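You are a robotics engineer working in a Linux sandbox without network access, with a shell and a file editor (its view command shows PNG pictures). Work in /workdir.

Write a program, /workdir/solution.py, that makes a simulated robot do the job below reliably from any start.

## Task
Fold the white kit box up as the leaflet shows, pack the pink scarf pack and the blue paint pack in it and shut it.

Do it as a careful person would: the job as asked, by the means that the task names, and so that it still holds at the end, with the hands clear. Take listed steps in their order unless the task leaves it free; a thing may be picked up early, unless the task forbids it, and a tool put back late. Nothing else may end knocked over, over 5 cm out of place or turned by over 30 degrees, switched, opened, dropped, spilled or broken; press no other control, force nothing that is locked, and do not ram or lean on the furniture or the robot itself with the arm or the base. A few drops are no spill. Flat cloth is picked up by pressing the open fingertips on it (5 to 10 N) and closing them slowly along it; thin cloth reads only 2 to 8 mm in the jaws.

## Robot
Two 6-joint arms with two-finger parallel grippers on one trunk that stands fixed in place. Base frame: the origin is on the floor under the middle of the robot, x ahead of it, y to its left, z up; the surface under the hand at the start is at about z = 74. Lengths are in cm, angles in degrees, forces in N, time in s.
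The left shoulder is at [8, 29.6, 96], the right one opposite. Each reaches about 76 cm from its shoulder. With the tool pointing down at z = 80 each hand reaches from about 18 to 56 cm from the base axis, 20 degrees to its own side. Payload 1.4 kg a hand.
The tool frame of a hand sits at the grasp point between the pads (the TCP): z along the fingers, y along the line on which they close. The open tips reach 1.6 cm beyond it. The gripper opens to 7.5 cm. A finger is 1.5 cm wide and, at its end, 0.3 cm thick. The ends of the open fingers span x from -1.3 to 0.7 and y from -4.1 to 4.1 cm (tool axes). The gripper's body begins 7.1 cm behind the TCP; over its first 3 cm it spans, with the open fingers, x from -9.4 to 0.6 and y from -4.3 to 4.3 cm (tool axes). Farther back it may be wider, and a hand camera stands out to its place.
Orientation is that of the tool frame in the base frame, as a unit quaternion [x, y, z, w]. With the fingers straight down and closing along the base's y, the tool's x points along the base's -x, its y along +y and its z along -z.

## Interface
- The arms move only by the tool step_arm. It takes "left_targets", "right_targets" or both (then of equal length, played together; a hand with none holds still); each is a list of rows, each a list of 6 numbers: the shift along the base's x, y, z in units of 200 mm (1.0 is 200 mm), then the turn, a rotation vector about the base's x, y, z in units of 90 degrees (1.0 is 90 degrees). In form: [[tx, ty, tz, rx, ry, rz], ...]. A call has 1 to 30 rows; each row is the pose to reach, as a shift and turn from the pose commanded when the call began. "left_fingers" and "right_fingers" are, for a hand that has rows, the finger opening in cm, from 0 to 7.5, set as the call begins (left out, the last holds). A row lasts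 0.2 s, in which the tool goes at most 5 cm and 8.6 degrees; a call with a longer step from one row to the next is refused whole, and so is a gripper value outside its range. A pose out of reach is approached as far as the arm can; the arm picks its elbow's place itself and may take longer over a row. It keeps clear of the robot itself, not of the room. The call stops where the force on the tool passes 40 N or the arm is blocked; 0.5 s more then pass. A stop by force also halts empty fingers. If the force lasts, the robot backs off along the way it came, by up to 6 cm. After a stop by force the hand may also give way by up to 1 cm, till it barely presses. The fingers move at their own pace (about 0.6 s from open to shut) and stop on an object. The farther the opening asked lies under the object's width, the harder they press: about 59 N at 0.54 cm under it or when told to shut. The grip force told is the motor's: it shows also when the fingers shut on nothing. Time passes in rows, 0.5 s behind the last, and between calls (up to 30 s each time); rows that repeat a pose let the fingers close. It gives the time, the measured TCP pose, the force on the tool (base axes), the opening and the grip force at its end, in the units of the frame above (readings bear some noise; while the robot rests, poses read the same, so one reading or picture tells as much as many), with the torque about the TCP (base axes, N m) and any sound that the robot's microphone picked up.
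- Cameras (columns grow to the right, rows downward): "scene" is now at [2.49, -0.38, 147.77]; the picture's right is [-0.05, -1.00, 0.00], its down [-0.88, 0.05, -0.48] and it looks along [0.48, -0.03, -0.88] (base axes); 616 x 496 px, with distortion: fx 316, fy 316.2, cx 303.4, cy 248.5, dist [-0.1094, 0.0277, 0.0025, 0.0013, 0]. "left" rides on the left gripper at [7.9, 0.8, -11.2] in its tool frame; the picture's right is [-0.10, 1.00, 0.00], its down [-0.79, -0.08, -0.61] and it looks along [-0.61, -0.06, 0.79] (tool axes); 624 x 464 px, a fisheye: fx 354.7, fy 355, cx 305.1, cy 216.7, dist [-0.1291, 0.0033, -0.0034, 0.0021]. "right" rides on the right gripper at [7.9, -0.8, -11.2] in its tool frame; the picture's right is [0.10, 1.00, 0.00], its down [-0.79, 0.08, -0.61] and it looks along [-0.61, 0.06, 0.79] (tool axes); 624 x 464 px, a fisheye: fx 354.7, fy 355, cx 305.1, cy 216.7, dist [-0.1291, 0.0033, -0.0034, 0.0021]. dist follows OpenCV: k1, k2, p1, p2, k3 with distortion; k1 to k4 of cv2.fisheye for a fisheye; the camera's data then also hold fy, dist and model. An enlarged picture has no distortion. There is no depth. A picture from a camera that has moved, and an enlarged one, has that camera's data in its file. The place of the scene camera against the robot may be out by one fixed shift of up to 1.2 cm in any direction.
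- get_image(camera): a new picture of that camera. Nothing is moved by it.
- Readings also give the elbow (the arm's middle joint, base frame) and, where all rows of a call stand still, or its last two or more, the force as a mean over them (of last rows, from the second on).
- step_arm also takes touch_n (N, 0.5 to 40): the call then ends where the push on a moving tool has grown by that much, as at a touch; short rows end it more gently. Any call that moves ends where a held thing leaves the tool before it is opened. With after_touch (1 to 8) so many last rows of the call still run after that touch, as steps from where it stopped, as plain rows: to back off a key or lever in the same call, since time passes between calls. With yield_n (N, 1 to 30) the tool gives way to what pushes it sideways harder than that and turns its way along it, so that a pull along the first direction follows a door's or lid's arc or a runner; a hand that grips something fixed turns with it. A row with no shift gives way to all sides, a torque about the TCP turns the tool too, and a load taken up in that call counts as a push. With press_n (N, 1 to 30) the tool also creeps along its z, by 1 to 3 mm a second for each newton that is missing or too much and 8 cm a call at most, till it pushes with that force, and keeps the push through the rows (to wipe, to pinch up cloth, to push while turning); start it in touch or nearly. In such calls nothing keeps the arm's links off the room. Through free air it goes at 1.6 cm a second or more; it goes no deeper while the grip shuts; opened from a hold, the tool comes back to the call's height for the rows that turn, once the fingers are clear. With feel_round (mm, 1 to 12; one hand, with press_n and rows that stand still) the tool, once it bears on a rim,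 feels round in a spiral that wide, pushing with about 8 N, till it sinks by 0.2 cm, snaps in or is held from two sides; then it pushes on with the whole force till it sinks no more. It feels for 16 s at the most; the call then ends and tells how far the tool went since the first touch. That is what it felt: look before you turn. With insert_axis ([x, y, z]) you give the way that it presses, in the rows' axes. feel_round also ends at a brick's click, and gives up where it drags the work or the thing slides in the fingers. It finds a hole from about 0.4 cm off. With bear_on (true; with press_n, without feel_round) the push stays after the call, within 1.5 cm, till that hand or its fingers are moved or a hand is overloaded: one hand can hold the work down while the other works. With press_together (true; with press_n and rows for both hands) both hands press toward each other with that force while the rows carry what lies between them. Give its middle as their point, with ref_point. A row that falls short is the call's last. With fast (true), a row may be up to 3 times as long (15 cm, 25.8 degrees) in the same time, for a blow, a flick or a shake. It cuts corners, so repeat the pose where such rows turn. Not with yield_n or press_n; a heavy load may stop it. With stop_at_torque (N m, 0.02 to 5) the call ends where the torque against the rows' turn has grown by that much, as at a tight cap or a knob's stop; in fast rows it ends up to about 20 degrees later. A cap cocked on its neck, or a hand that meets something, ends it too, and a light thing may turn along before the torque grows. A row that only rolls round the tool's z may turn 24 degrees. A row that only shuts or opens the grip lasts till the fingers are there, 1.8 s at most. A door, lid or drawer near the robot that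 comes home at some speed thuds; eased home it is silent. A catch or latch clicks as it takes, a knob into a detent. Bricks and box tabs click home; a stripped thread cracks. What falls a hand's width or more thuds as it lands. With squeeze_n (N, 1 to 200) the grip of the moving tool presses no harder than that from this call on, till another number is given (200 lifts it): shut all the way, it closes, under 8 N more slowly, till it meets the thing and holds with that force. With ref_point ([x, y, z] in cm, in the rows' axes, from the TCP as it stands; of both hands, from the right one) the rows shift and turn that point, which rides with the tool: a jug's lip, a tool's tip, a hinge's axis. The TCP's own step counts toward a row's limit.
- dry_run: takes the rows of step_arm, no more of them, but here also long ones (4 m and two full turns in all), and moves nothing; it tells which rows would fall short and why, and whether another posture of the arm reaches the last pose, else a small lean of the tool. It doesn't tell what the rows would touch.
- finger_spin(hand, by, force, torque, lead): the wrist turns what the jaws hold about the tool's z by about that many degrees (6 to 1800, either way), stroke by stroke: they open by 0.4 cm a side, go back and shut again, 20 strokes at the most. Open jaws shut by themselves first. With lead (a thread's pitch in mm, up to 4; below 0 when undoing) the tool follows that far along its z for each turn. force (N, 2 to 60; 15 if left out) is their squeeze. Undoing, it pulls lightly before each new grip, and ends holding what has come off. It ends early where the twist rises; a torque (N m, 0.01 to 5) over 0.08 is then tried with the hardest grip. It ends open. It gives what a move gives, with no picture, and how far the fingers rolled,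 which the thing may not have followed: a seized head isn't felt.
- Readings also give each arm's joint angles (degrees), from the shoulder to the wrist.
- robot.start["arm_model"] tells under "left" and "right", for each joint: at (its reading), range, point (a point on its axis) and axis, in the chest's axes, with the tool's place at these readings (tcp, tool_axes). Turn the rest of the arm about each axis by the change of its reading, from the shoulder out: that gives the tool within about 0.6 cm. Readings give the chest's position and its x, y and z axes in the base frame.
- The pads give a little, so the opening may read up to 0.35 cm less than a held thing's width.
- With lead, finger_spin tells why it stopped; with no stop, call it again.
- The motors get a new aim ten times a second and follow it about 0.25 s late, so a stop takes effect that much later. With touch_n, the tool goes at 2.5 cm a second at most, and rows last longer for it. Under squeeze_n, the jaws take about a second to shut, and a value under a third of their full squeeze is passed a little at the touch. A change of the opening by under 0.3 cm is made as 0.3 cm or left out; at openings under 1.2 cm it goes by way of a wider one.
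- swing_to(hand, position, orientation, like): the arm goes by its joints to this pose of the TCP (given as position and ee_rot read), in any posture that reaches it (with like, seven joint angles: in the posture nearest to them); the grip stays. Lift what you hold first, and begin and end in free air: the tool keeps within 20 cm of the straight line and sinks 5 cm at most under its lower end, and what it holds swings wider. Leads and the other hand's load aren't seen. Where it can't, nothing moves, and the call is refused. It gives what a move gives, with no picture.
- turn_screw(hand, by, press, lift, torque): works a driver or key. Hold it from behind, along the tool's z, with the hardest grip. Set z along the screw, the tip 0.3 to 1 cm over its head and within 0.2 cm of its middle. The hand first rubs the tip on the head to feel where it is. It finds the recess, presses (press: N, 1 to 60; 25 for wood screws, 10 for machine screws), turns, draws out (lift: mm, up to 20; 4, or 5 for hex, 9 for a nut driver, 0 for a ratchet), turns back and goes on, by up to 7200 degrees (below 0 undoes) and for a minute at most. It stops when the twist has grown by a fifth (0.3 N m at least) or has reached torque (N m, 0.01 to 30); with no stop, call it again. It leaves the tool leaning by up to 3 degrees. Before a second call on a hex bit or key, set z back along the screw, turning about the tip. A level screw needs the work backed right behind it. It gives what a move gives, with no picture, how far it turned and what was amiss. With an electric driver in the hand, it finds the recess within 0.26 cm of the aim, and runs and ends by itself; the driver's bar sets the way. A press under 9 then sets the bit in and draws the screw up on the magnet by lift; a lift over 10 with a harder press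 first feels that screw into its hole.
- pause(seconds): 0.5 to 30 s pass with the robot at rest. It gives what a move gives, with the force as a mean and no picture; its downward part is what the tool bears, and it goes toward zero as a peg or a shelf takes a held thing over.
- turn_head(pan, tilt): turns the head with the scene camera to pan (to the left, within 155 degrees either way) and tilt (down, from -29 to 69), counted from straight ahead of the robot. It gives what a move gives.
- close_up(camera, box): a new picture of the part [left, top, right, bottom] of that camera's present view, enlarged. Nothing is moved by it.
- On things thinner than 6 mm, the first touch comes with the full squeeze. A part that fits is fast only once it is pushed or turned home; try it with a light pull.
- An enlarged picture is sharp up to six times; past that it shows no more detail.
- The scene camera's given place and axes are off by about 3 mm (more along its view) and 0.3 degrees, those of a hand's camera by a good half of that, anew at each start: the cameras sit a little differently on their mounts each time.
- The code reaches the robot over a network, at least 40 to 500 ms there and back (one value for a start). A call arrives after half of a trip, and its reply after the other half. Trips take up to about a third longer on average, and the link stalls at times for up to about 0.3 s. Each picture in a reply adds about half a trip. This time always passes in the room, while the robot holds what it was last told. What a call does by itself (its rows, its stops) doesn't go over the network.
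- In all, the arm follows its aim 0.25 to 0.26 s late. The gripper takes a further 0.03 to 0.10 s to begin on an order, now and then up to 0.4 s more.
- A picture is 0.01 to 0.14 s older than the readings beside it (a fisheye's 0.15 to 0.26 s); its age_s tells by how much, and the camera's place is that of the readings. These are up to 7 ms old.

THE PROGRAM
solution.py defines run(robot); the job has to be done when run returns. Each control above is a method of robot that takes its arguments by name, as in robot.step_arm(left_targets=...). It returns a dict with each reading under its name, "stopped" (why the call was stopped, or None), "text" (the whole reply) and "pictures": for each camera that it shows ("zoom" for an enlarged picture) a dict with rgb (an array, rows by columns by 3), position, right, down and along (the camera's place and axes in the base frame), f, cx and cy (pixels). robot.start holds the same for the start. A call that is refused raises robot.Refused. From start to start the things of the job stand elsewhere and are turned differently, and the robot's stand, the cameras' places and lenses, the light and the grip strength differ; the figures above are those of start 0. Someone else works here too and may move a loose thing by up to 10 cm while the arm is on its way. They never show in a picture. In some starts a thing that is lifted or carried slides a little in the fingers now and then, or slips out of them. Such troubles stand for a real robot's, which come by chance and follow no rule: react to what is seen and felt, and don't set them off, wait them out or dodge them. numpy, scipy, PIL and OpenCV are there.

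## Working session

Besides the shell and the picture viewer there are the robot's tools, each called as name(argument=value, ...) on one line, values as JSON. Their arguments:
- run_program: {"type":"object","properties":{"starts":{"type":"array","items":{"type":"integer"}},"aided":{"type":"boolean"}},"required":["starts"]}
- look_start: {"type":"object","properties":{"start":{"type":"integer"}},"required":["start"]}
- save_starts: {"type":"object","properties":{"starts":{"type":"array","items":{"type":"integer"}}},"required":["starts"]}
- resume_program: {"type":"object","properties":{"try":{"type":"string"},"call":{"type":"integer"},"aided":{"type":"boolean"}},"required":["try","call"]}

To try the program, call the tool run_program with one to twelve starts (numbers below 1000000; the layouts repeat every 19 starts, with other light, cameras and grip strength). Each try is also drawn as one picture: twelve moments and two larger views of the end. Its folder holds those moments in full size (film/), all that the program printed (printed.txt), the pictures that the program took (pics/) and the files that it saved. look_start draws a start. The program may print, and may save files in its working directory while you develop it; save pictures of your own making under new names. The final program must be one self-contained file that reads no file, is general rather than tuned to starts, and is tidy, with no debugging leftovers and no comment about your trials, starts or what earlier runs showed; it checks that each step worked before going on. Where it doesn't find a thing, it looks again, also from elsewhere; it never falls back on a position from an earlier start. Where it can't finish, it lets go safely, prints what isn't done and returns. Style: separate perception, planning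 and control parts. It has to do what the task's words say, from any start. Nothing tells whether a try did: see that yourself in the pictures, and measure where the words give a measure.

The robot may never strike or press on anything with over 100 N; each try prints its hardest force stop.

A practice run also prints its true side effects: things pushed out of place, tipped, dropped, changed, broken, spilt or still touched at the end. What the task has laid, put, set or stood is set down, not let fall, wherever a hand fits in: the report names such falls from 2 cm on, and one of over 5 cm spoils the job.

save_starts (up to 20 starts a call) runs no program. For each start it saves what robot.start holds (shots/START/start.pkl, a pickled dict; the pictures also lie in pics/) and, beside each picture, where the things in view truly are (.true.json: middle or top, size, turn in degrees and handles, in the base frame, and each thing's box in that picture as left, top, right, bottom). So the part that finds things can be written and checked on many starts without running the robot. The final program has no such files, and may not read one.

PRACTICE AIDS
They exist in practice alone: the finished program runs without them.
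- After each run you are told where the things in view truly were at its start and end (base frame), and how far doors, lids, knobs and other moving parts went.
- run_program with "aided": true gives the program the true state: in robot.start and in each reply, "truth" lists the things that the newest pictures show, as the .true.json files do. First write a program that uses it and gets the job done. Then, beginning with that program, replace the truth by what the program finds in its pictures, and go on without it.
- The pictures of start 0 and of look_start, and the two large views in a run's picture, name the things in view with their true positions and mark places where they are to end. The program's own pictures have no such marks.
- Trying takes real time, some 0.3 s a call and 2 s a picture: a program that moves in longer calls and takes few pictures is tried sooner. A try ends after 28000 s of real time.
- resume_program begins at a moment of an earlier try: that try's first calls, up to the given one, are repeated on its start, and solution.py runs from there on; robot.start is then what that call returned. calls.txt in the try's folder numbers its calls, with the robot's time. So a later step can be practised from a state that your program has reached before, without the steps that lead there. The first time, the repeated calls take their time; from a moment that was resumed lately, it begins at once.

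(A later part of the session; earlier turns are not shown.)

```bash
cd /workdir; cat src/4_control.py
```

```text
# ====================================================================================== control

class Arms:
    """Moves the hands along true poses, allowing for the arms' errors and their softness."""

    def __init__(self, robot, scene):
        self.robot, self.scene, self.reading = robot, scene, robot.start
        self.command = {hand: self.read(hand) for hand in SIGN}
        self.parked, self.adrift = dict.fromkeys(SIGN, False), set()
        self.heard = ''

    def call(self, control, **arguments):
        reply = getattr(self.robot, control)(**arguments)
        if 'left_position' in reply:
            self.reading = reply
        self.heard += ' '.join(line for line in reply['text'].splitlines() if line.startswith('heard'))
        return reply

    def read(self, hand):
        return (np.array(self.reading[f'{hand}_position'], float),
                Rotation.from_quat(self.reading[f'{hand}_ee_rot']).as_matrix())

    def joints(self, hand):
        return inverse(hand, *self.read(hand))

    def opening(self, hand):
        return self.reading[f'{hand}_gripper_width']

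    def pose(self, hand):
        """Where the middle of the fingertips truly is."""
        tcp, axes = self.scene.errors[hand].true_pose(self.joints(hand))
        return Pose(tcp + axes @ TIP, axes)

    def aim(self, hand, pose):
        """The pose to command so that the hand takes this true pose and exerts its force."""
        q = self.scene.errors[hand].joints_for(pose.point - pose.axes @ pose.at, pose.axes)
        if joint_margin(q) < -3:
            raise Retry('a pose is out of reach')
        if pose.force is not None:
            q = q + np.degrees(jacobian(hand, q, pose.at) @ pose.force / JOINT_STIFFNESS)
        return forward(hand, np.clip(q, JOINT_MIN + .5, JOINT_MAX - .5))[:2]

    def rows(self, paths, step, swing):
        """Cuts the hands' paths into rows of at most so many cm and degrees."""
        paths = {hand: [self.command[hand]] + path for hand, path in paths.items()}
        rows = {hand: [] for hand in paths}
        for k in range(1, len(next(iter(paths.values())))):
            moves = {hand: (path[k][0] - path[k - 1][0], turn_vector(path[k][1] @ path[k - 1][1].T))
                     for hand, path in paths.items()}
            count = int(max(max(norm(shift) / step, norm(spin) / swing) for shift, spin in moves.values()) + .9999)
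            for (hand, (shift, spin)), share in itertools.product(moves.items(), np.linspace(0, 1, max(count, 1) + 1)[1:]):
                rows[hand].append((paths[hand][k - 1][0] + share * shift, turn(share * spin) @ paths[hand][k - 1][1]))
        return rows

    def play(self, paths, openings=None, step=4., swing=8., wait=0, **options):
        """Plays commanded poses for one or both hands; `wait` rows more let the fingers close."""
        rows = {hand: path + path[-1:] * wait for hand, path in self.rows(paths, step, swing).items()}
        fingers = {f'{hand}_fingers': float(np.clip(opening, 0, 7.5))
                   for hand, opening in (openings or {}).items() if opening is not None}
        self.parked.update(dict.fromkeys(paths, False))
        for first in range(0, len(next(iter(rows.values()))), 20):
            targets = {f'{hand}_targets': [
                np.r_[(tcp - self.command[hand][0]) / 20, turn_vector(axes @ self.command[hand][1].T) / 90].tolist()
                for tcp, axes in path[first:first + 20]] for hand, path in rows.items()}
            reply = self.call('step_arm', **targets, **fingers, **options)
            short = [hand for hand in rows if reply['stopped'] or f'{hand} hand out of reach' in reply['text']]
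            self.command.update({hand: self.read(hand) if hand in short else path[first:first + 20][-1]
                                 for hand, path in rows.items()})
            if short:
                self.adrift.update(short)
                return reply['stopped'] or 'out of reach'
        return None

    def move(self, paths, openings=None, frame=None, **options):
        """Moves hands along lists of true poses, given in a frame or else in the base frame."""
        paths = {hand: [self.aim(hand, in_world(frame, pose) if frame else pose) for pose in path]
                 for hand, path in paths.items()}
        stop = self.play(paths, openings, **options)
        for _ in range(2):
            if stop and 'left the' in stop and not self.scene.carried:
                lead = next(iter(paths))
                tcp, axes = self.command[lead]
                nearest = int(np.argmin([norm(p - tcp) + norm(turn_vector(a @ axes.T)) / 10 for p, a in paths[lead]]))
                stop = self.play({hand: path[nearest:] for hand, path in paths.items()}, openings, **options)
        if stop and (stop != 'out of reach' or any(
                norm(self.command[hand][0] - path[-1][0]) > 1.5 for hand, path in paths.items())):
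            raise Retry(stop)

    def grip(self, hand, opening, squeeze=200, wait=2):
        self.play({hand: [self.command[hand]]}, {hand: opening}, wait=wait, squeeze_n=squeeze)

    def relax(self, hand):
        """Stops pressing."""
        self.play({hand: [self.read(hand)]}, step=1)

    def travel(self, hand, pose, opening=None):
        """Takes a hand through free air to a true pose."""
        goal = inverse(hand, *self.aim(hand, pose))
        start = np.clip(inverse(hand, *self.command[hand]), JOINT_MIN, JOINT_MAX)
        other = balls(forward(OTHER[hand], self.joints(OTHER[hand])))
        width = self.opening(hand) if opening is None else opening
        path, room = self.scene.route(hand, start, goal, width, other, self.scene.carried)
        if room < -.3:
            raise Retry('no clear path')
        stop = self.play({hand: list(zip(*forward(hand, path)[:2]))}, {hand: opening}, step=4.8, swing=8.4)
        if stop and (stop != 'out of reach' or norm(self.command[hand][0] - forward(hand, goal).tcp) > 1.5):
            raise Retry(stop)

    def park(self, hand):
        """Parks a hand; after a stop, when the command is known only roughly, it is given anew as a whole pose."""
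        if not self.parked[hand]:
            self.travel(hand, PARK[hand])
            if hand in self.adrift:
                tcp, axes = self.command[hand]
                self.call('swing_to', hand=hand, position=tcp.tolist(),
                          orientation=Rotation.from_matrix(axes).as_quat().tolist())
                self.adrift.remove(hand)
            self.parked[hand] = True

    def withdraw(self, hand):
        """Stands a hand upright if it pinches something, lets go, draws it back and parks it."""
        def go(point, axes):
            if self.scene.ease(hand, (point - axes @ TIP)[None], axes[None])[0] <= 0:
                return False
            self.play({hand: [self.aim(hand, Pose(point, axes))]}, step=1.5, swing=6)
            return True

        if self.parked[hand]:
            return
        self.relax(hand)
        point, axes = self.pose(hand)[:2]
        if .08 < self.opening(hand) < 2:
            upright = unit(np.cross(axes[:, 2], -Z)) * np.degrees(np.arccos(-axes[2, 2]))
            any(go(point, turn(share * upright) @ axes) for share in (1, .7, .4))
        if .08 < self.opening(hand) < 6:
            self.grip(hand, self.opening(hand) + 2.5)
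        point, axes = self.pose(hand)[:2]
        if point[2] < TABLE + 8 and go(point - 3 * axes[:, 2], axes):
            point = point - 3 * axes[:, 2]
        any(go(point + rise * Z, axes) for rise in (8, 5, 3) if point[2] + rise < TABLE + 14)
        self.park(hand)


class Eyes:
    """Takes pictures and keeps the scene up to date."""
    HEAD_POSES = ((-8, 62), (-30, 58), (15, 58))

    def __init__(self, arms):
        self.arms, self.scene = arms, arms.scene
        self.correction, self.white, self.wide = np.zeros(6), {}, None

    def view(self, picture, camera='scene'):
        if camera != 'scene':
            view = View(picture, white=self.white.get(camera))
        else:
            shadows = np.concatenate([arm_shadow(hand, self.arms.joints(hand)) for hand in SIGN])
            view = View(picture, shadows, self.white.get(camera))
            view.shift(self.correction, view.position)
        self.white.setdefault(camera, view.white)
        return view

    def whole(self):
        self.wide = self.view(self.arms.call('get_image', camera='scene')['pictures']['scene'])
        return self.wide

    def zoom(self, points, margin=3.):
        """An enlarged scene picture that holds these points."""
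        points = points[points[:, 0] > min(CHEST_FRONT + 2, points[:, 0].max() - 5)]
        pixels = self.wide.project(np.r_[points + margin * heading(45) * 1.4, points - margin * heading(45) * 1.4])
        size = np.array(self.wide.table.shape[::-1])
        half = size / 2 * np.clip((np.ptp(pixels, axis=0) / size).max(), 1 / 6, 1)
        middle = np.clip((pixels.min(0) + pixels.max(0)) / 2, half, size - half)
        window = [int(k) for k in np.r_[middle - half, middle + half]]
        return self.view(self.arms.call('close_up', camera='scene', box=window)['pictures']['zoom'])

    def from_hand(self, hand):
        """A picture from a hand's camera, placed where that camera truly is."""
        view = self.view(self.arms.call('get_image', camera=hand)['pictures'][hand], hand)
        (tcp, axes), error, true = self.arms.read(hand), self.scene.errors[hand], self.arms.pose(hand)
        true_tcp, true_axes = true.point + true.axes @ (error.camera_shift - TIP), true.axes @ error.camera_turn
        view.shift(np.r_[true_tcp - tcp, turn_vector(true_axes @ axes.T)], tcp)
        return view, true_tcp, true_axes

    def search_box(self, box, yaws, panels=None):
        """Seeks a box folded like this one all over the table, judging by these panels."""
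        top = TopView(self.whole())
        table = self.scene.table or top.borders([])
        if table is None:
            return None
        fits = [fit_box(top.view, place, (), (2, 1.5, 1, .6), panels) for place in search_box(top, table, box, yaws)]
        shares = [match(top.view, fit, panels) for fit in fits]
        best = int(np.argmax([share * min(count, 150) for share, count in shares]))
        return fits[best] if shares[best][0] > .35 and shares[best][1] > 40 else None

    def survey(self):
        """Finds the blank, the table, the leaflet and the packs, and the scene camera's own error."""
        scene = self.scene
        for pan, tilt in self.HEAD_POSES:
            self.arms.call('turn_head', pan=pan, tilt=tilt)
            scene.box = self.search_box(Box(0, 0, 0), range(-180, 180, 4))
            if scene.box:
                break
        else:
            raise Trouble('the blank was not found')
        view = self.zoom(scene.box.rim())
        for reaches in ((1, .6), (.4, .3), (.2, .2)):
            scene.box = fit_box(view, scene.box, reaches=reaches)
            motion, scene.box = fit_scene_camera(view, scene.box, self.correction, reaches[-1])
            self.correction = self.correction + motion
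        self.look_round()

    def look_round(self):
        """Finds the table's borders, the leaflet and the packs that are not packed yet."""
        scene, top = self.scene, TopView(self.whole())
        if scene.table is None:
            scene.table = top.borders(scene.box.outlines())
        scene.leaflet = find_leaflet(top, scene.table, scene.box) or scene.leaflet
        for name in set(PACK_SIZES) - set(scene.packed):
            scene.packs.pop(name, None)
            pack, _ = find_pack(top.view, name)
            if pack:
                scene.packs[name] = pack

    def calibrate(self, hand):
        """Learns an arm's errors from its camera's pictures of the blank."""
        arms, scene, sightings = self.arms, self.scene, []
        picture, (tcp, axes) = arms.call('get_image', camera=hand)['pictures'][hand], arms.read(hand)
        camera = (np.array(picture['position']) - tcp) @ axes, np.array(picture['along']) @ axes
        for pose in scene.viewpoints(hand, camera, 14):
            try:
                arms.travel(hand, pose, 7.5)
            except Retry:
                continue
            view, tcp, axes = self.from_hand(hand)
            sighting = sight_hand(view, scene.box, arms.joints(hand), tcp, axes, 3 if len(sightings) > 2 else 7.5)
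            if sighting:
                sightings.append(sighting)
            if sighting and len(sightings) in (1, 3, 7):
                scene.errors[hand], _ = fit_arm(hand, sightings)
        arms.park(hand)
        if len(sightings) < 7:
            return False
        scene.errors[hand], misfits = fit_arm(hand, sightings)
        return np.median(misfits) < 5

    def relocate(self, box, steady):
        """Finds the box's place by these panels, near where it was or else anywhere."""
        view = self.zoom(box.rim())
        found = fit_box(view, box, reaches=(1.5, 1, .6, .3), panels=steady)
        if match(view, found, steady)[0] > .6:
            return view, found
        for pan, tilt in self.HEAD_POSES[1:] + self.HEAD_POSES[:1]:
            other = self.search_box(box, np.arange(box.yaw - 60, box.yaw + 61, 4), steady)
            if other:
                view = self.zoom(other.rim())
                return view, fit_box(view, other, reaches=(.8, .5, .3), panels=steady)
            self.arms.call('turn_head', pan=pan, tilt=tilt)
        raise Trouble('the box was lost from sight')

    def look(self, box, doubts=()):
        """Measures the box, expected to be like this one; doubts are lists of angles among which to search."""
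        scene = self.scene
        moved = {k for candidates in doubts for name in candidates[0] for k in carried_by(name)}
        view, box = self.relocate(box, [k for k in range(len(NAMES)) if k not in moved])
        for candidates in doubts:
            box = scan_creases(view, box, candidates)
        free = [name for name in NAMES[1:] if not (scene.locked and name in LOCKED)]
        box = fit_box(view, box, free, (.4, .3, .2))
        for name in free:
            share, count = match(view, box, [NAMES.index(name)])
            if share < .3 and count > 10 and name not in ('wall top', 'inner wall'):
                box = fit_box(view, scan_creases(view, box, angles_of(name), margin=6), [name], (.3, .2))
        scene.box = box

    def check_box(self, hand):
        """Makes sure that the box is still where it was seen."""
        box = self.scene.box
        view = self.zoom(box.rim())
        if match(view, box)[1] < 60:
            view = self.from_hand(hand)[0]
        found = fit_box(view, box, reaches=(.5, .3))
        share, count = match(view, found)
        if count > 25 and (share < .45 or norm(found.rim() - box.rim()).mean() > .45):
            raise Retry('the box has been moved')

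    def check_pack(self, hand, pack):
        """Makes sure that a pack under a hand is still where it was seen."""
        view = self.from_hand(hand)[0]
        points = pack.world(np.array(list(itertools.product((-.4, -.2, 0, .2, .4), (-.25, .25), (1,)))) * pack.size)
        points = points[view.sees(points)] + pack.floor * Z
        if len(points) > 3 and sample(np.float32(pack_colour(view, pack.name)), view.project(points)).mean() < .55:
            raise Retry(f'the {pack.name} has been moved')

    def look_at_packs(self):
        """Finds the packs, and tells those that lie well in the box from those that are loose."""
        scene = self.scene
        for name in PACK_SIZES:
            for pan, tilt in self.HEAD_POSES[1:] + self.HEAD_POSES[:1]:
                pack, _ = find_pack(self.whole(), name)
                if pack:
                    break
                self.arms.call('turn_head', pan=pan, tilt=tilt)
            else:
                raise Trouble(f'the {name} was not found')
            inside = abs(scene.box.local(pack.origin)[:2]).max() < HALF_DEPTH
            pack = find_pack(self.zoom(pack.corners()), name, CARD * inside)[0] or pack
            stowed = Pack(name, *scene.box.local(pack.origin)[:2], pack.yaw - scene.box.yaw, pack.floor)
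            scene.packs.pop(name, None)
            scene.packed.pop(name, None)
            if scene.locked and well_packed(stowed, slack=.6):
                scene.packed[name] = stowed
            else:
                scene.packs[name] = pack


class Hand:
    """One hand at work in a frame."""

    def __init__(self, eyes, name, frame):
        self.eyes, self.arms, self.name, self.frame = eyes, eyes.arms, name, frame

    def opening(self):
        return self.arms.opening(self.name)

    def tip(self):
        return self.frame.local(self.arms.pose(self.name).point)

    def travel(self, pose, opening=None):
        self.arms.travel(self.name, in_world(self.frame, pose), opening)

    def approach(self, pose, opening):
        """Comes to a pose over the box and, unless the other hand holds it, looks whether the box is still there."""
        self.travel(pose, opening)
        if self.arms.parked[OTHER[self.name]]:
            self.eyes.check_box(self.name)

    def go(self, poses, opening=None, **options):
        self.arms.move({self.name: [poses] if isinstance(poses, Pose) else poses}, {self.name: opening},
                       self.frame, **options)

    def grip(self, opening, squeeze=200, wait=2):
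        self.arms.grip(self.name, opening, squeeze, wait)

    def expect_grip(self, least, most):
        if self.opening() > most:
            self.dwell(1)
        if not least <= self.opening() <= most:
            raise Retry(f'the {self.name} fingers read {self.opening():.2f} cm')

    def dwell(self, seconds=8):
        """Holds a crease bent, so that it takes more of the bend."""
        self.arms.call('pause', seconds=seconds)

    def park(self):
        self.arms.park(self.name)
```

```bash
cd /workdir; sed -n 1,480p src/5_steps.py
```

```text
# ============================================================================= steps of the job

Progress = namedtuple('Progress', 'box locked packed tries')


def raised(pose, height):
    return pose._replace(point=pose.point + height * Z)


def drawn_back(pose, distance):
    return pose._replace(point=pose.point - distance * pose.axes[:, 2])


def pushing(pose, force):
    return pose._replace(force=force)


def centred(pose):
    """The same pose, with its force borne by both fingertips."""
    return Pose(pose.point + pose.axes @ (TIP - pose.at), pose.axes, pose.force)


def leaning(lean, flip, pitch):
    """Tool axes that close along u, with the fingers tipped toward u by lean."""
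    return rot(-Y, lean) @ down(-90 * flip, pitch)


def spring_back(angle):
    """Where a crease comes to rest after it has been bent this far."""
    return .67 * angle - 11


def spare_box(ways, box, without=()):
    """Makes those ways dearer in which the hand would brush raised parts of the box."""
    points = box.local(box.rim(1.2, without))
    for way in ways:
        tcp, axes = stacked(way.poses)
        way.cost += 12 * max(0, .5 - hand_gap(tcp + axes @ TIP, axes, way.opening, points).min())
    return ways


class Step:
    """A piece of the job: its ways, its motions, what should come of it and what has to be measured after it."""
    pack = helpers = None

    def outcome(self, progress):
        return progress._replace(box=progress.box.folded(self.folds(progress.box)))

    def folds(self, box):
        return {}

    def doubts(self, box):
        return []


class HeldStep(Step):
    """A step during which the other hand holds the blank down with its shut fingertips."""

    def helpers(self, scene, box, hand):
        ways, points = [], np.r_[box.rim(1.2), scene.loose_points()]
        angles = np.array(list(itertools.product((-15, 0, 15, 30, 42), range(-45, 46, 15), range(-105, 106, 30))))
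        costs = .3 * (abs(angles[:, 0] - 10) + abs(angles[:, 1])) + .04 * abs(angles[:, 2])
        for spot in self.spots(box):
            point = np.r_[spot, CARD]
            tip = box.world(point)
            axes = down(atan(*(tip - shoulder(hand))[1::-1]), angles[:, 0], angles[:, 1]) @ rot(Z, angles[:, 2])
            tips, near = np.tile(tip, (len(axes), 1)), points[norm(points - tip) < 18]
            gap = np.minimum(hand_gap(tips, axes, 0, near), hand_gap(tips + 3 * Z, axes, 0, near))
            usable = (gap > .5) & (scene.ease(hand, tips + 8 * Z - axes @ TIP, axes) > FAIR)
            ways += [Way(hand, [Pose(point, box.axes.T @ axes[k])], costs[k] + 8 * max(0, 1.5 - gap[k]), point)
                     for k in np.flatnonzero(usable)]
        return ways

    def perform(self, eyes, way):
        box, spot = eyes.scene.box, way.helper.poses[0]
        holder, hand = Hand(eyes, way.helper.hand, box), Hand(eyes, way.hand, box)
        holder.approach(raised(spot, 8), 0)
        holder.go([raised(spot, .8), raised(spot, -.25)], step=2)
        holder.go(Pose(holder.tip(), spot.axes, -12 * Z), step=1)
        self.work(hand, way, box)
        hand.park()
        holder.go([spot, raised(spot, 8)], step=2)


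# -------------------------------------------------------------------- panels that lie on the table

class Straddle:
    """Poses of a hand whose fingers stand on both sides of a crease and close across it."""

    def __init__(self, hinge, away, length, flip, pitch, shift):
        self.length, self.flip, self.pitch, self.out, self.along = length, flip, pitch, heading(away), heading(away - 90)
        self.origin, self.upright = np.r_[hinge, 0] - shift * flip * self.along, down(away - 90 * flip, pitch)
        self.corner = max(.7 * sin(pitch), -1.3 * sin(pitch))        # how far a tipped finger's corner hangs down

    def pose(self, out, up, roll=0., push=0., opening=0.):
        """The inner fingertip so far out from the crease and so high, the hand rolled inward and pushing down."""
        return Pose(self.origin + out * self.out + (up + self.corner) * Z, rot(self.along, roll) @ self.upright,
                    -push * Z, TIP - self.flip * opening / 2 * Y)

    def feet(self):
        return [self.origin - 2 * self.out, self.origin + (self.length + 1.5) * self.out]

    def seat(self, hand, angle, inset, squeeze, push):
        """Sets one fingertip inside the crease and draws the other along the table against the panel's edge."""
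        span = self.length * cos(angle) + inset
        opening = min(7.4, span + 1)
        hand.approach(self.pose(-inset - .2, 7, opening=opening), opening)
        hand.go(self.pose(-inset - .2, .8, opening=opening), step=2.5)
        hand.go(centred(self.pose(-inset - .2, .2, -1, push, opening)), step=1.2)
        hand.go(centred(self.pose(-inset, .2, -1, push, span + .1)), 0, squeeze_n=squeeze, wait=7)

    def pinch(self, hand, angle, inset):
        """Takes a raised panel upright between the fingers; gives the fingertips' distance from the crease."""
        radius = max(self.length * (1 - sin(angle)), self.length / 2)
        if angle > 45:
            astride = self.pose(radius * cos(angle), radius * sin(angle))
            hand.approach(raised(astride, 5), 4.5)
            hand.go(astride, step=2)
            hand.go(self.pose(0, .2 + radius, 0, 2), 0, squeeze_n=50, wait=5)
        else:
            self.seat(hand, angle, inset, 10, 8)
            rise = radius / (1 - sin(angle))
            hand.go([self.pose(self.length / 2 * cos(a), .2 + rise * (sin(a) - sin(angle)), 0, 2)
                     for a in np.linspace(angle, 90, 4)[1:]], 0, squeeze_n=50, wait=3)
        hand.expect_grip(.1, .8)
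        return radius


class CreaseStep(Step):
    """A step on the crease of a side, the inner wall, the flap or a wing."""
    LENGTHS = {'side': 4.98, 'wall': 4.83, 'flap': 4.17, 'wing': 4.17}
    SHIFTS = {'side': (0, -3, 3), 'wall': (1.8,), 'flap': (0, -3, 3), 'wing': (0, -1.5, 1.5)}

    def __init__(self, name):
        self.name, self.kind = name, name.split()[-1]

    def ways(self, scene, box):
        ways, panel = [], PANELS[self.name]
        for flip, pitch, shift in itertools.product((1, -1), range(-15, 31, 5), self.SHIFTS[self.kind]):
            straddle = Straddle(panel.hinge, panel.away, self.LENGTHS[self.kind], flip, pitch, shift)
            ways += [Way(hand, self.key_poses(straddle), .6 * abs(pitch) + abs(shift), straddle.feet(), straddle=straddle)
                     for hand in SIGN]
        return spare_box(ways, box, carried_by('wall top' if self.kind == 'wall' else self.name))

    def angle(self, box):
        return curl(box) if self.kind == 'wall' else box[self.name]

    def doubts(self, box):
        return [front_angles([0], range(0, 90, 2)) if self.kind == 'wall' else angles_of(self.name)]


class Lift(CreaseStep):
    """Prises a panel off the table: the hand holds it by its edge and rolls over the inner fingertip."""
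    ROLL, PUSH = 48, 18

    def __str__(self):
        return f'lift the {self.name}'

    def key_poses(self, straddle):
        return [straddle.pose(*place, opening=7.4) for place in ((-1.6, .2), (-1.6, 7), (-1.4, .2, self.ROLL))]

    def folds(self, box):
        return front_angles([0], [30])[0] if self.kind == 'wall' else {self.name: 30}

    def perform(self, eyes, way):
        hand, straddle = Hand(eyes, way.hand, eyes.scene.box), way.straddle
        inset = 1.6 if self.kind == 'wall' else 1.4
        straddle.seat(hand, self.angle(hand.frame), inset, 14, self.PUSH)
        opening = hand.opening()
        out = (hand.tip() - straddle.origin) @ straddle.out - opening / 2
        risen = opening < inset + straddle.length * cos(48)        # the squeeze alone has lifted it
        top = 0 if risen else self.ROLL
        hand.go([straddle.pose(out, .2, roll, self.PUSH, opening - roll / 80) for roll in np.linspace(0, top, 5)[1:]],
                step=10, swing=25, fast=True)
        hand.go(straddle.pose(out, .3, top, 4, hand.opening()))
        hand.go(straddle.pose(out, .5, top, 0, 7.4), 7.4, wait=1)
        hand.go([straddle.pose(out - .5, 3, .8 * top, 0, 7.4), straddle.pose(out - 1, 7, 0, 0, 7.4)])


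class Overfold(CreaseStep):
    """Pinches a lifted panel and bends it past upright, so that it springs back less."""

    def __init__(self, name, beyond):
        super().__init__(name)
        self.beyond = beyond

    def __str__(self):
        return f'fold the {self.name} up'

    def key_poses(self, straddle):
        return [straddle.pose(-.6, .2, opening=6), straddle.pose(-.6, 7, opening=6), self.arc(straddle, 2.5, self.beyond)]

    def arc(self, straddle, radius, roll):
        return straddle.pose(-radius * sin(roll), CARD / 2 + radius * cos(roll), roll, 2)

    def folds(self, box):
        return {self.name: spring_back(90 + self.beyond)}

    def perform(self, eyes, way):
        hand, straddle = Hand(eyes, way.hand, eyes.scene.box), way.straddle
        radius = straddle.pinch(hand, self.angle(hand.frame), .4)
        arc = [self.arc(straddle, radius, roll) for roll in np.linspace(0, self.beyond, 8)]
        hand.go(arc)
        hand.dwell()
        hand.go(arc[::-1])
        hand.grip(2.5)
        hand.go(straddle.pose(.2, 8))


class FoldAstride(CreaseStep):
    """Bends a standing panel far over onto its neighbour, which one fingertip holds down."""
    INSET, PUSH = 4.6, 18

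    def __init__(self, name):
        super().__init__(name)
        # A side's ears meet the front and back walls on the way, so it takes more force and goes less far.
        self.top, self.radius, self.firm = (149, 3.3, 1) if self.kind == 'side' else (156, 2.9, 0)

    def __str__(self):
        return f'crease the {self.name}'

    def stance(self, straddle, angle):
        """Roll and opening with which the outer finger bears on the panel at this angle."""
        def across(radius, angle):
            return radius * heading(angle) + CARD / 2 * heading(angle - 90) + [self.INSET, -CARD / 2, 0]

        tip = across(self.radius, max(angle, 122))
        roll = atan(tip[1], tip[0])
        if angle >= 122:
            return roll, norm(tip)
        roll = np.interp(angle, (68, 122), (4, roll))
        return roll, across(straddle.length, angle) @ heading(roll)

    def key_poses(self, straddle):
        return [straddle.pose(-self.INSET, up, roll, 0, opening) for up, roll, opening in
                ((.25, 8, 7), (7, 4, 7), (.25, *self.stance(straddle, 135)))]

    def folds(self, box):
        return {self.name: 87}

    def perform(self, eyes, way):
        hand, straddle, start = Hand(eyes, way.hand, eyes.scene.box), way.straddle, self.angle(eyes.scene.box)
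        roll, opening = self.stance(straddle, start)
        opening = min(7.4, opening + .8)
        hand.approach(straddle.pose(-self.INSET, 7, roll / 2, 0, opening), opening)
        hand.go(straddle.pose(-self.INSET, .8, roll, 0, opening), step=2)
        hand.go(straddle.pose(-self.INSET, .25, roll, self.PUSH, opening), step=1.2)
        for angle in np.linspace(start, self.top, int((self.top - start) / 12) + 2)[1:]:
            roll, opening = self.stance(straddle, angle)
            firm = self.firm * np.interp(angle, (130, self.top), (0, 1))
            force = -(self.PUSH + 4 * firm) * Z - 6 * firm * straddle.out
            hand.go(pushing(straddle.pose(-self.INSET, .25, roll, 0, opening), force), opening - .1,
                    step=1.5, squeeze_n=25 + 15 * firm)
        hand.dwell()
        for angle in np.linspace(self.top, 88, 4)[1:]:
            roll, opening = self.stance(straddle, angle)
            hand.go(straddle.pose(-self.INSET, .25, roll, self.PUSH / 2, opening), opening + .3)
        hand.go(straddle.pose(-self.INSET, .5, roll, 0, opening + 1), opening + 1)
        hand.go(straddle.pose(-self.INSET, 7, roll / 2, 0, opening + 1))


# ----------------------------------------------------------------------------------------- ears

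class FoldEar(HeldStep):
    """Pinches an ear of a raised side from above and swings it inward."""

    def __init__(self, name, top):
        self.name, self.top, self.side = name, top, PANELS[name].parent
        self.corner = np.array([PANELS[name].hinge[0], PANELS[self.side].hinge[1], CARD / 2])

    def __str__(self):
        return f'fold the {self.name} in' if self.top < 130 else f'crease the {self.name}'

    def pose(self, flip, pitch, angle, wall):
        (front, side, _), (radius, height) = np.sign(self.corner), (3.4, 2.4) if flip > 0 else (4.4, 2.8)
        lean, bearing = rot(X, side * (wall - 90)), 90 - 90 * front - front * side * angle
        return Pose(self.corner + lean @ (radius * heading(bearing) + height * Z), lean @ down(bearing + 90 - 90 * flip, pitch))

    def swing(self, flip, pitch, start, wall, count):
        """Poses that take the ear in and, with it, the side upright."""
        return [self.pose(flip, pitch, angle, np.interp(angle, (0, 90), (wall, 90)))
                for angle in np.linspace(start, self.top, count)]

    def ways(self, scene, box):
        ways, wall = [], min(box[self.side] + 4, 90)
        for flip, pitch, lead in itertools.product((1, -1), (-15, 0, 15, 30), (0, 20, 40)):
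            start = box[self.name] + lead
            if (flip > 0 or pitch >= 0) and start < self.top - 20:
                rest = max(spring_back(self.top) + 3, start)
                astride = self.pose(flip, pitch, start, wall)._replace(point=self.pose(flip, pitch, start - lead / 2, wall).point)
                poses = [astride, raised(astride, 4.5), *self.swing(flip, pitch, start, wall, 4),
                         raised(self.pose(flip, pitch, rest, wall), 4.5)]
                ways += [Way(hand, poses, .2 * abs(pitch) + .3 * lead + 4 * (flip < 0), opening=4,
                             flip=flip, pitch=pitch, lead=lead, rest=rest, wall=wall) for hand in SIGN]
        return ways

    def spots(self, box):
        spots = list(itertools.product((-1, 2), (-2, 2))) + list(itertools.product((-26, -21, -16), (-6, 0, 6)))
        if self.corner[0] < 0 and box['front wall'] + curl(box) < 5:
            spots += list(itertools.product((12, 16), (-6, 0, 6)))
        return [spot for spot in spots if norm(self.corner[:2] - spot) > 12]

    def folds(self, box):
        return {self.name: spring_back(self.top)}

    def doubts(self, box):
        return [angles_of(self.name)]

    def work(self, hand, way, box):
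        start, wall, stance = box[self.name] + way.lead, way.wall, (way.flip, way.pitch)
        hand.approach(way.poses[1], 4 + way.lead / 13)
        hand.go(way.poses[0], step=2)
        hand.go(self.pose(*stance, start, wall), 0, squeeze_n=40, wait=6)
        hand.expect_grip(.1, .8)
        hand.go(self.swing(*stance, start, wall, 10))
        hand.dwell(8 if self.top > 130 else 1)
        hand.go([self.pose(*stance, angle, wall) for angle in np.linspace(self.top, way.rest, 5)])
        hand.grip(3)
        hand.go(way.poses[-1])


# ----------------------------------------------------------------------------------- front wall

def ridge(wall):
    """The middle of the front wall's upper crease."""
    return np.array([HALF_DEPTH, 0, CARD / 2]) + WALL * rising(wall)


class FrontStep(HeldStep):
    """A step on the front wall, with the base held down."""

    def spots(self, box):
        return list(itertools.product((-1, -3, -5), (-5, -2, 2, 5)))

    def ways(self, scene, box):
        ways = []
        for flip, pitch in itertools.product((1, -1), range(-10, 26, 5)):
            straddle = Straddle(ridge(0)[:2], 0, 5.5, flip, pitch, 1.8)
            ways += [Way(hand, self.key_poses(straddle, box), .8 * abs(pitch), self.feet(straddle), straddle=straddle)
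                     for hand in SIGN]
        return ways

    def pose(self, straddle, point, roll, force=None, opening=0.):
        return pushing(straddle.pose(point[0] - straddle.origin[0], point[2], roll, 0, opening), force)

    def doubts(self, box):
        return [front_angles(range(0, 96, 5), range(0, 186, 6))]


class RaiseFront(FrontStep):
    """Pinches the lifted inner wall and draws the front wall up by it."""

    def __str__(self):
        return 'raise the front wall'

    def feet(self, straddle):
        return straddle.feet()

    def lead(self, straddle, radius, wall, force=None):
        return self.pose(straddle, ridge(wall) + radius * rising(95), 5, force)

    def key_poses(self, straddle, box):
        return [straddle.pose(-.8, .2, opening=6.5), straddle.pose(-.8, 7, opening=6.5), self.lead(straddle, 2.7, 92),
                raised(self.lead(straddle, 2.7, 55), 4)]

    def folds(self, box):
        return front_angles([40], [40])[0]

    def work(self, hand, way, box):
        radius = way.straddle.pinch(hand, curl(box), .6)
        hand.go([self.lead(way.straddle, radius, wall, -X * (wall > 50)) for wall in (20, 40, 60, 80, 92)], step=2)
        hand.dwell()
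        hand.go([self.lead(way.straddle, radius, wall) for wall in (80, 67, 55)], step=2)
        hand.grip(4)
        hand.go(raised(self.lead(way.straddle, radius, 55), 4))


class RollFront(FrontStep):
    """Pushes the inner wall over and down with one finger, then squeezes it against the front wall."""
    OPENING, RADIUS, PUSH = 6, 4, 5

    def __str__(self):
        return 'roll the front wall over'

    def feet(self, straddle):
        return [np.zeros(3), HALF_DEPTH * X]

    def touch(self, straddle, wall, slope, effort=0., gap=0.):
        """The inner finger's back on the inner wall, which points this far round from u."""
        normal = rising(slope - 90)
        point = (ridge(wall) + WALL_TOP * rising(min(slope, wall + 90)) + (self.RADIUS - WALL_TOP) * rising(slope)
                 + (CARD / 2 + gap) * normal)
        force = np.interp(slope, (170, 225), (0, 3)) * rising(slope) - np.interp(slope, (110, 160), (2.5, self.PUSH)) * normal
        return self.pose(straddle, point, np.interp(slope, (100, 170), (-18, 0)), effort * force, self.OPENING + .3)

    def key_poses(self, straddle, box):
        start = self.touch(straddle, box['front wall'], box['front wall'] + curl(box), gap=1.2)
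        return [start, raised(start, 4), self.touch(straddle, 90, 180), self.touch(straddle, 90, 240),
                self.pose(straddle, np.array([7.8, 0, 9]), 0)]

    def folds(self, box):
        return LOCKED

    def work(self, hand, way, box):
        straddle, wall = way.straddle, box['front wall']
        slope = wall + curl(box)
        start, upright = self.touch(straddle, wall, slope, gap=1.2), min(slope + 92 - wall, 175)
        hand.approach(raised(start, 4), self.OPENING)
        hand.go([start, self.touch(straddle, wall, slope)], step=2)
        hand.go([self.touch(straddle, wall + (90 - wall) * k, slope + (upright - slope) * k, k) for k in (.3, .6, 1)], step=1.5)
        hand.go([self.touch(straddle, 90, a, 1) for a in np.linspace(upright, 180, 4)], step=1.5)
        hand.go([self.touch(straddle, 90, a, 1) for a in np.linspace(180, 240, 6)], step=1)
        for squeeze, push, wait in ((12, 4, 8), (30, 0, 3), (200, 0, 3), (200, 10, 3)):
            grip = self.pose(straddle, np.array([7.8, 0, hand.tip()[2] - straddle.corner]), 0, -push * Z)
            hand.go(grip, 0, squeeze_n=squeeze, wait=wait)
        hand.go(pushing(grip, None), 3, wait=2)
        hand.go(self.pose(straddle, np.array([7.8, 0, 9]), 0))


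class LockFront(Step):
    """Presses the top of the rolled front wall till its tabs click into the base."""

    def __str__(self):
        return "press the front wall's tabs home"

    def ways(self, scene, box):
        ways = []
        for hand, flip, pitch, v in itertools.product(SIGN, (1, -1), (-10, 0, 10, 20), (0, -2, 2)):
            top = Pose(np.array([7.55, v, 5.55]), leaning(0, flip, pitch))
            ways.append(Way(hand, [top, raised(top, 4)], .6 * abs(pitch) + abs(v), top.point, 0))
        return ways

    def outcome(self, progress):
        return progress._replace(box=progress.box.folded(LOCKED), locked=True)

    def doubts(self, box):
        return [front_angles(range(30, 96, 5), range(40, 186, 7))]

    def perform(self, eyes, way):
        hand, top = Hand(eyes, way.hand, eyes.scene.box), way.poses[0]
        hand.approach(raised(top, 4), 0)
        hand.go(top, step=1.5)
        for push in (5, 12, 20, 26):
            hand.go(pushing(raised(top, -.2), -push * Z), step=1, wait=1)
        hand.go([top, raised(top, 4)], step=1.5)


# ---------------------------------------------------------------------------------------- packs

class PutPack(Step):
    """Takes a pack by its long sides and sets it down in the box."""
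    SLOTS = ((-3.4, 0, 90), (2.8, 0, 90), (-.4, -3.3, 0), (-.4, 3.3, 0))
    HEIGHT = 6.5

    def __init__(self, name):
        self.pack = name

    def __str__(self):
        return f'pack the {self.pack}'

    def grasp(self, pack, flip, pitch, offset):
        return in_world(pack, Pose(offset * heading(flip) + (pack.floor + .45 + .7 * sin(abs(pitch))) * Z, down(flip, pitch)))

    def grasps(self, scene, box):
        """The grasps (hand, flip, pitch, offset) with which the pack can be taken where it lies."""
        pack, grasps = scene.packs[self.pack], []
        points = np.r_[box.rim(1.), scene.loose_points(self.pack)]
        for hand, *grasp in itertools.product(SIGN, (0, 180), range(-10, 36, 5), (0, -2.5, 2.5)):
            pose = self.grasp(pack, *grasp)
            tcp, axes = stacked([pose, raised(pose, self.HEIGHT)])
            if scene.ease(hand, tcp, axes).min() > 5 and hand_gap(pose.point, pose.axes, pack.size[1] + 1.6, points) > .2:
                grasps.append((hand, *grasp))
        return grasps

    def ways(self, scene, box):
        ways, others = [], [pack for name, pack in scene.packed.items() if name != self.pack]
        points = np.concatenate([box.local(box.rim(1.))] + [pack.rim() - TABLE * Z for pack in others])
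        opening = PACK_SIZES[self.pack][1] + 1.1
```

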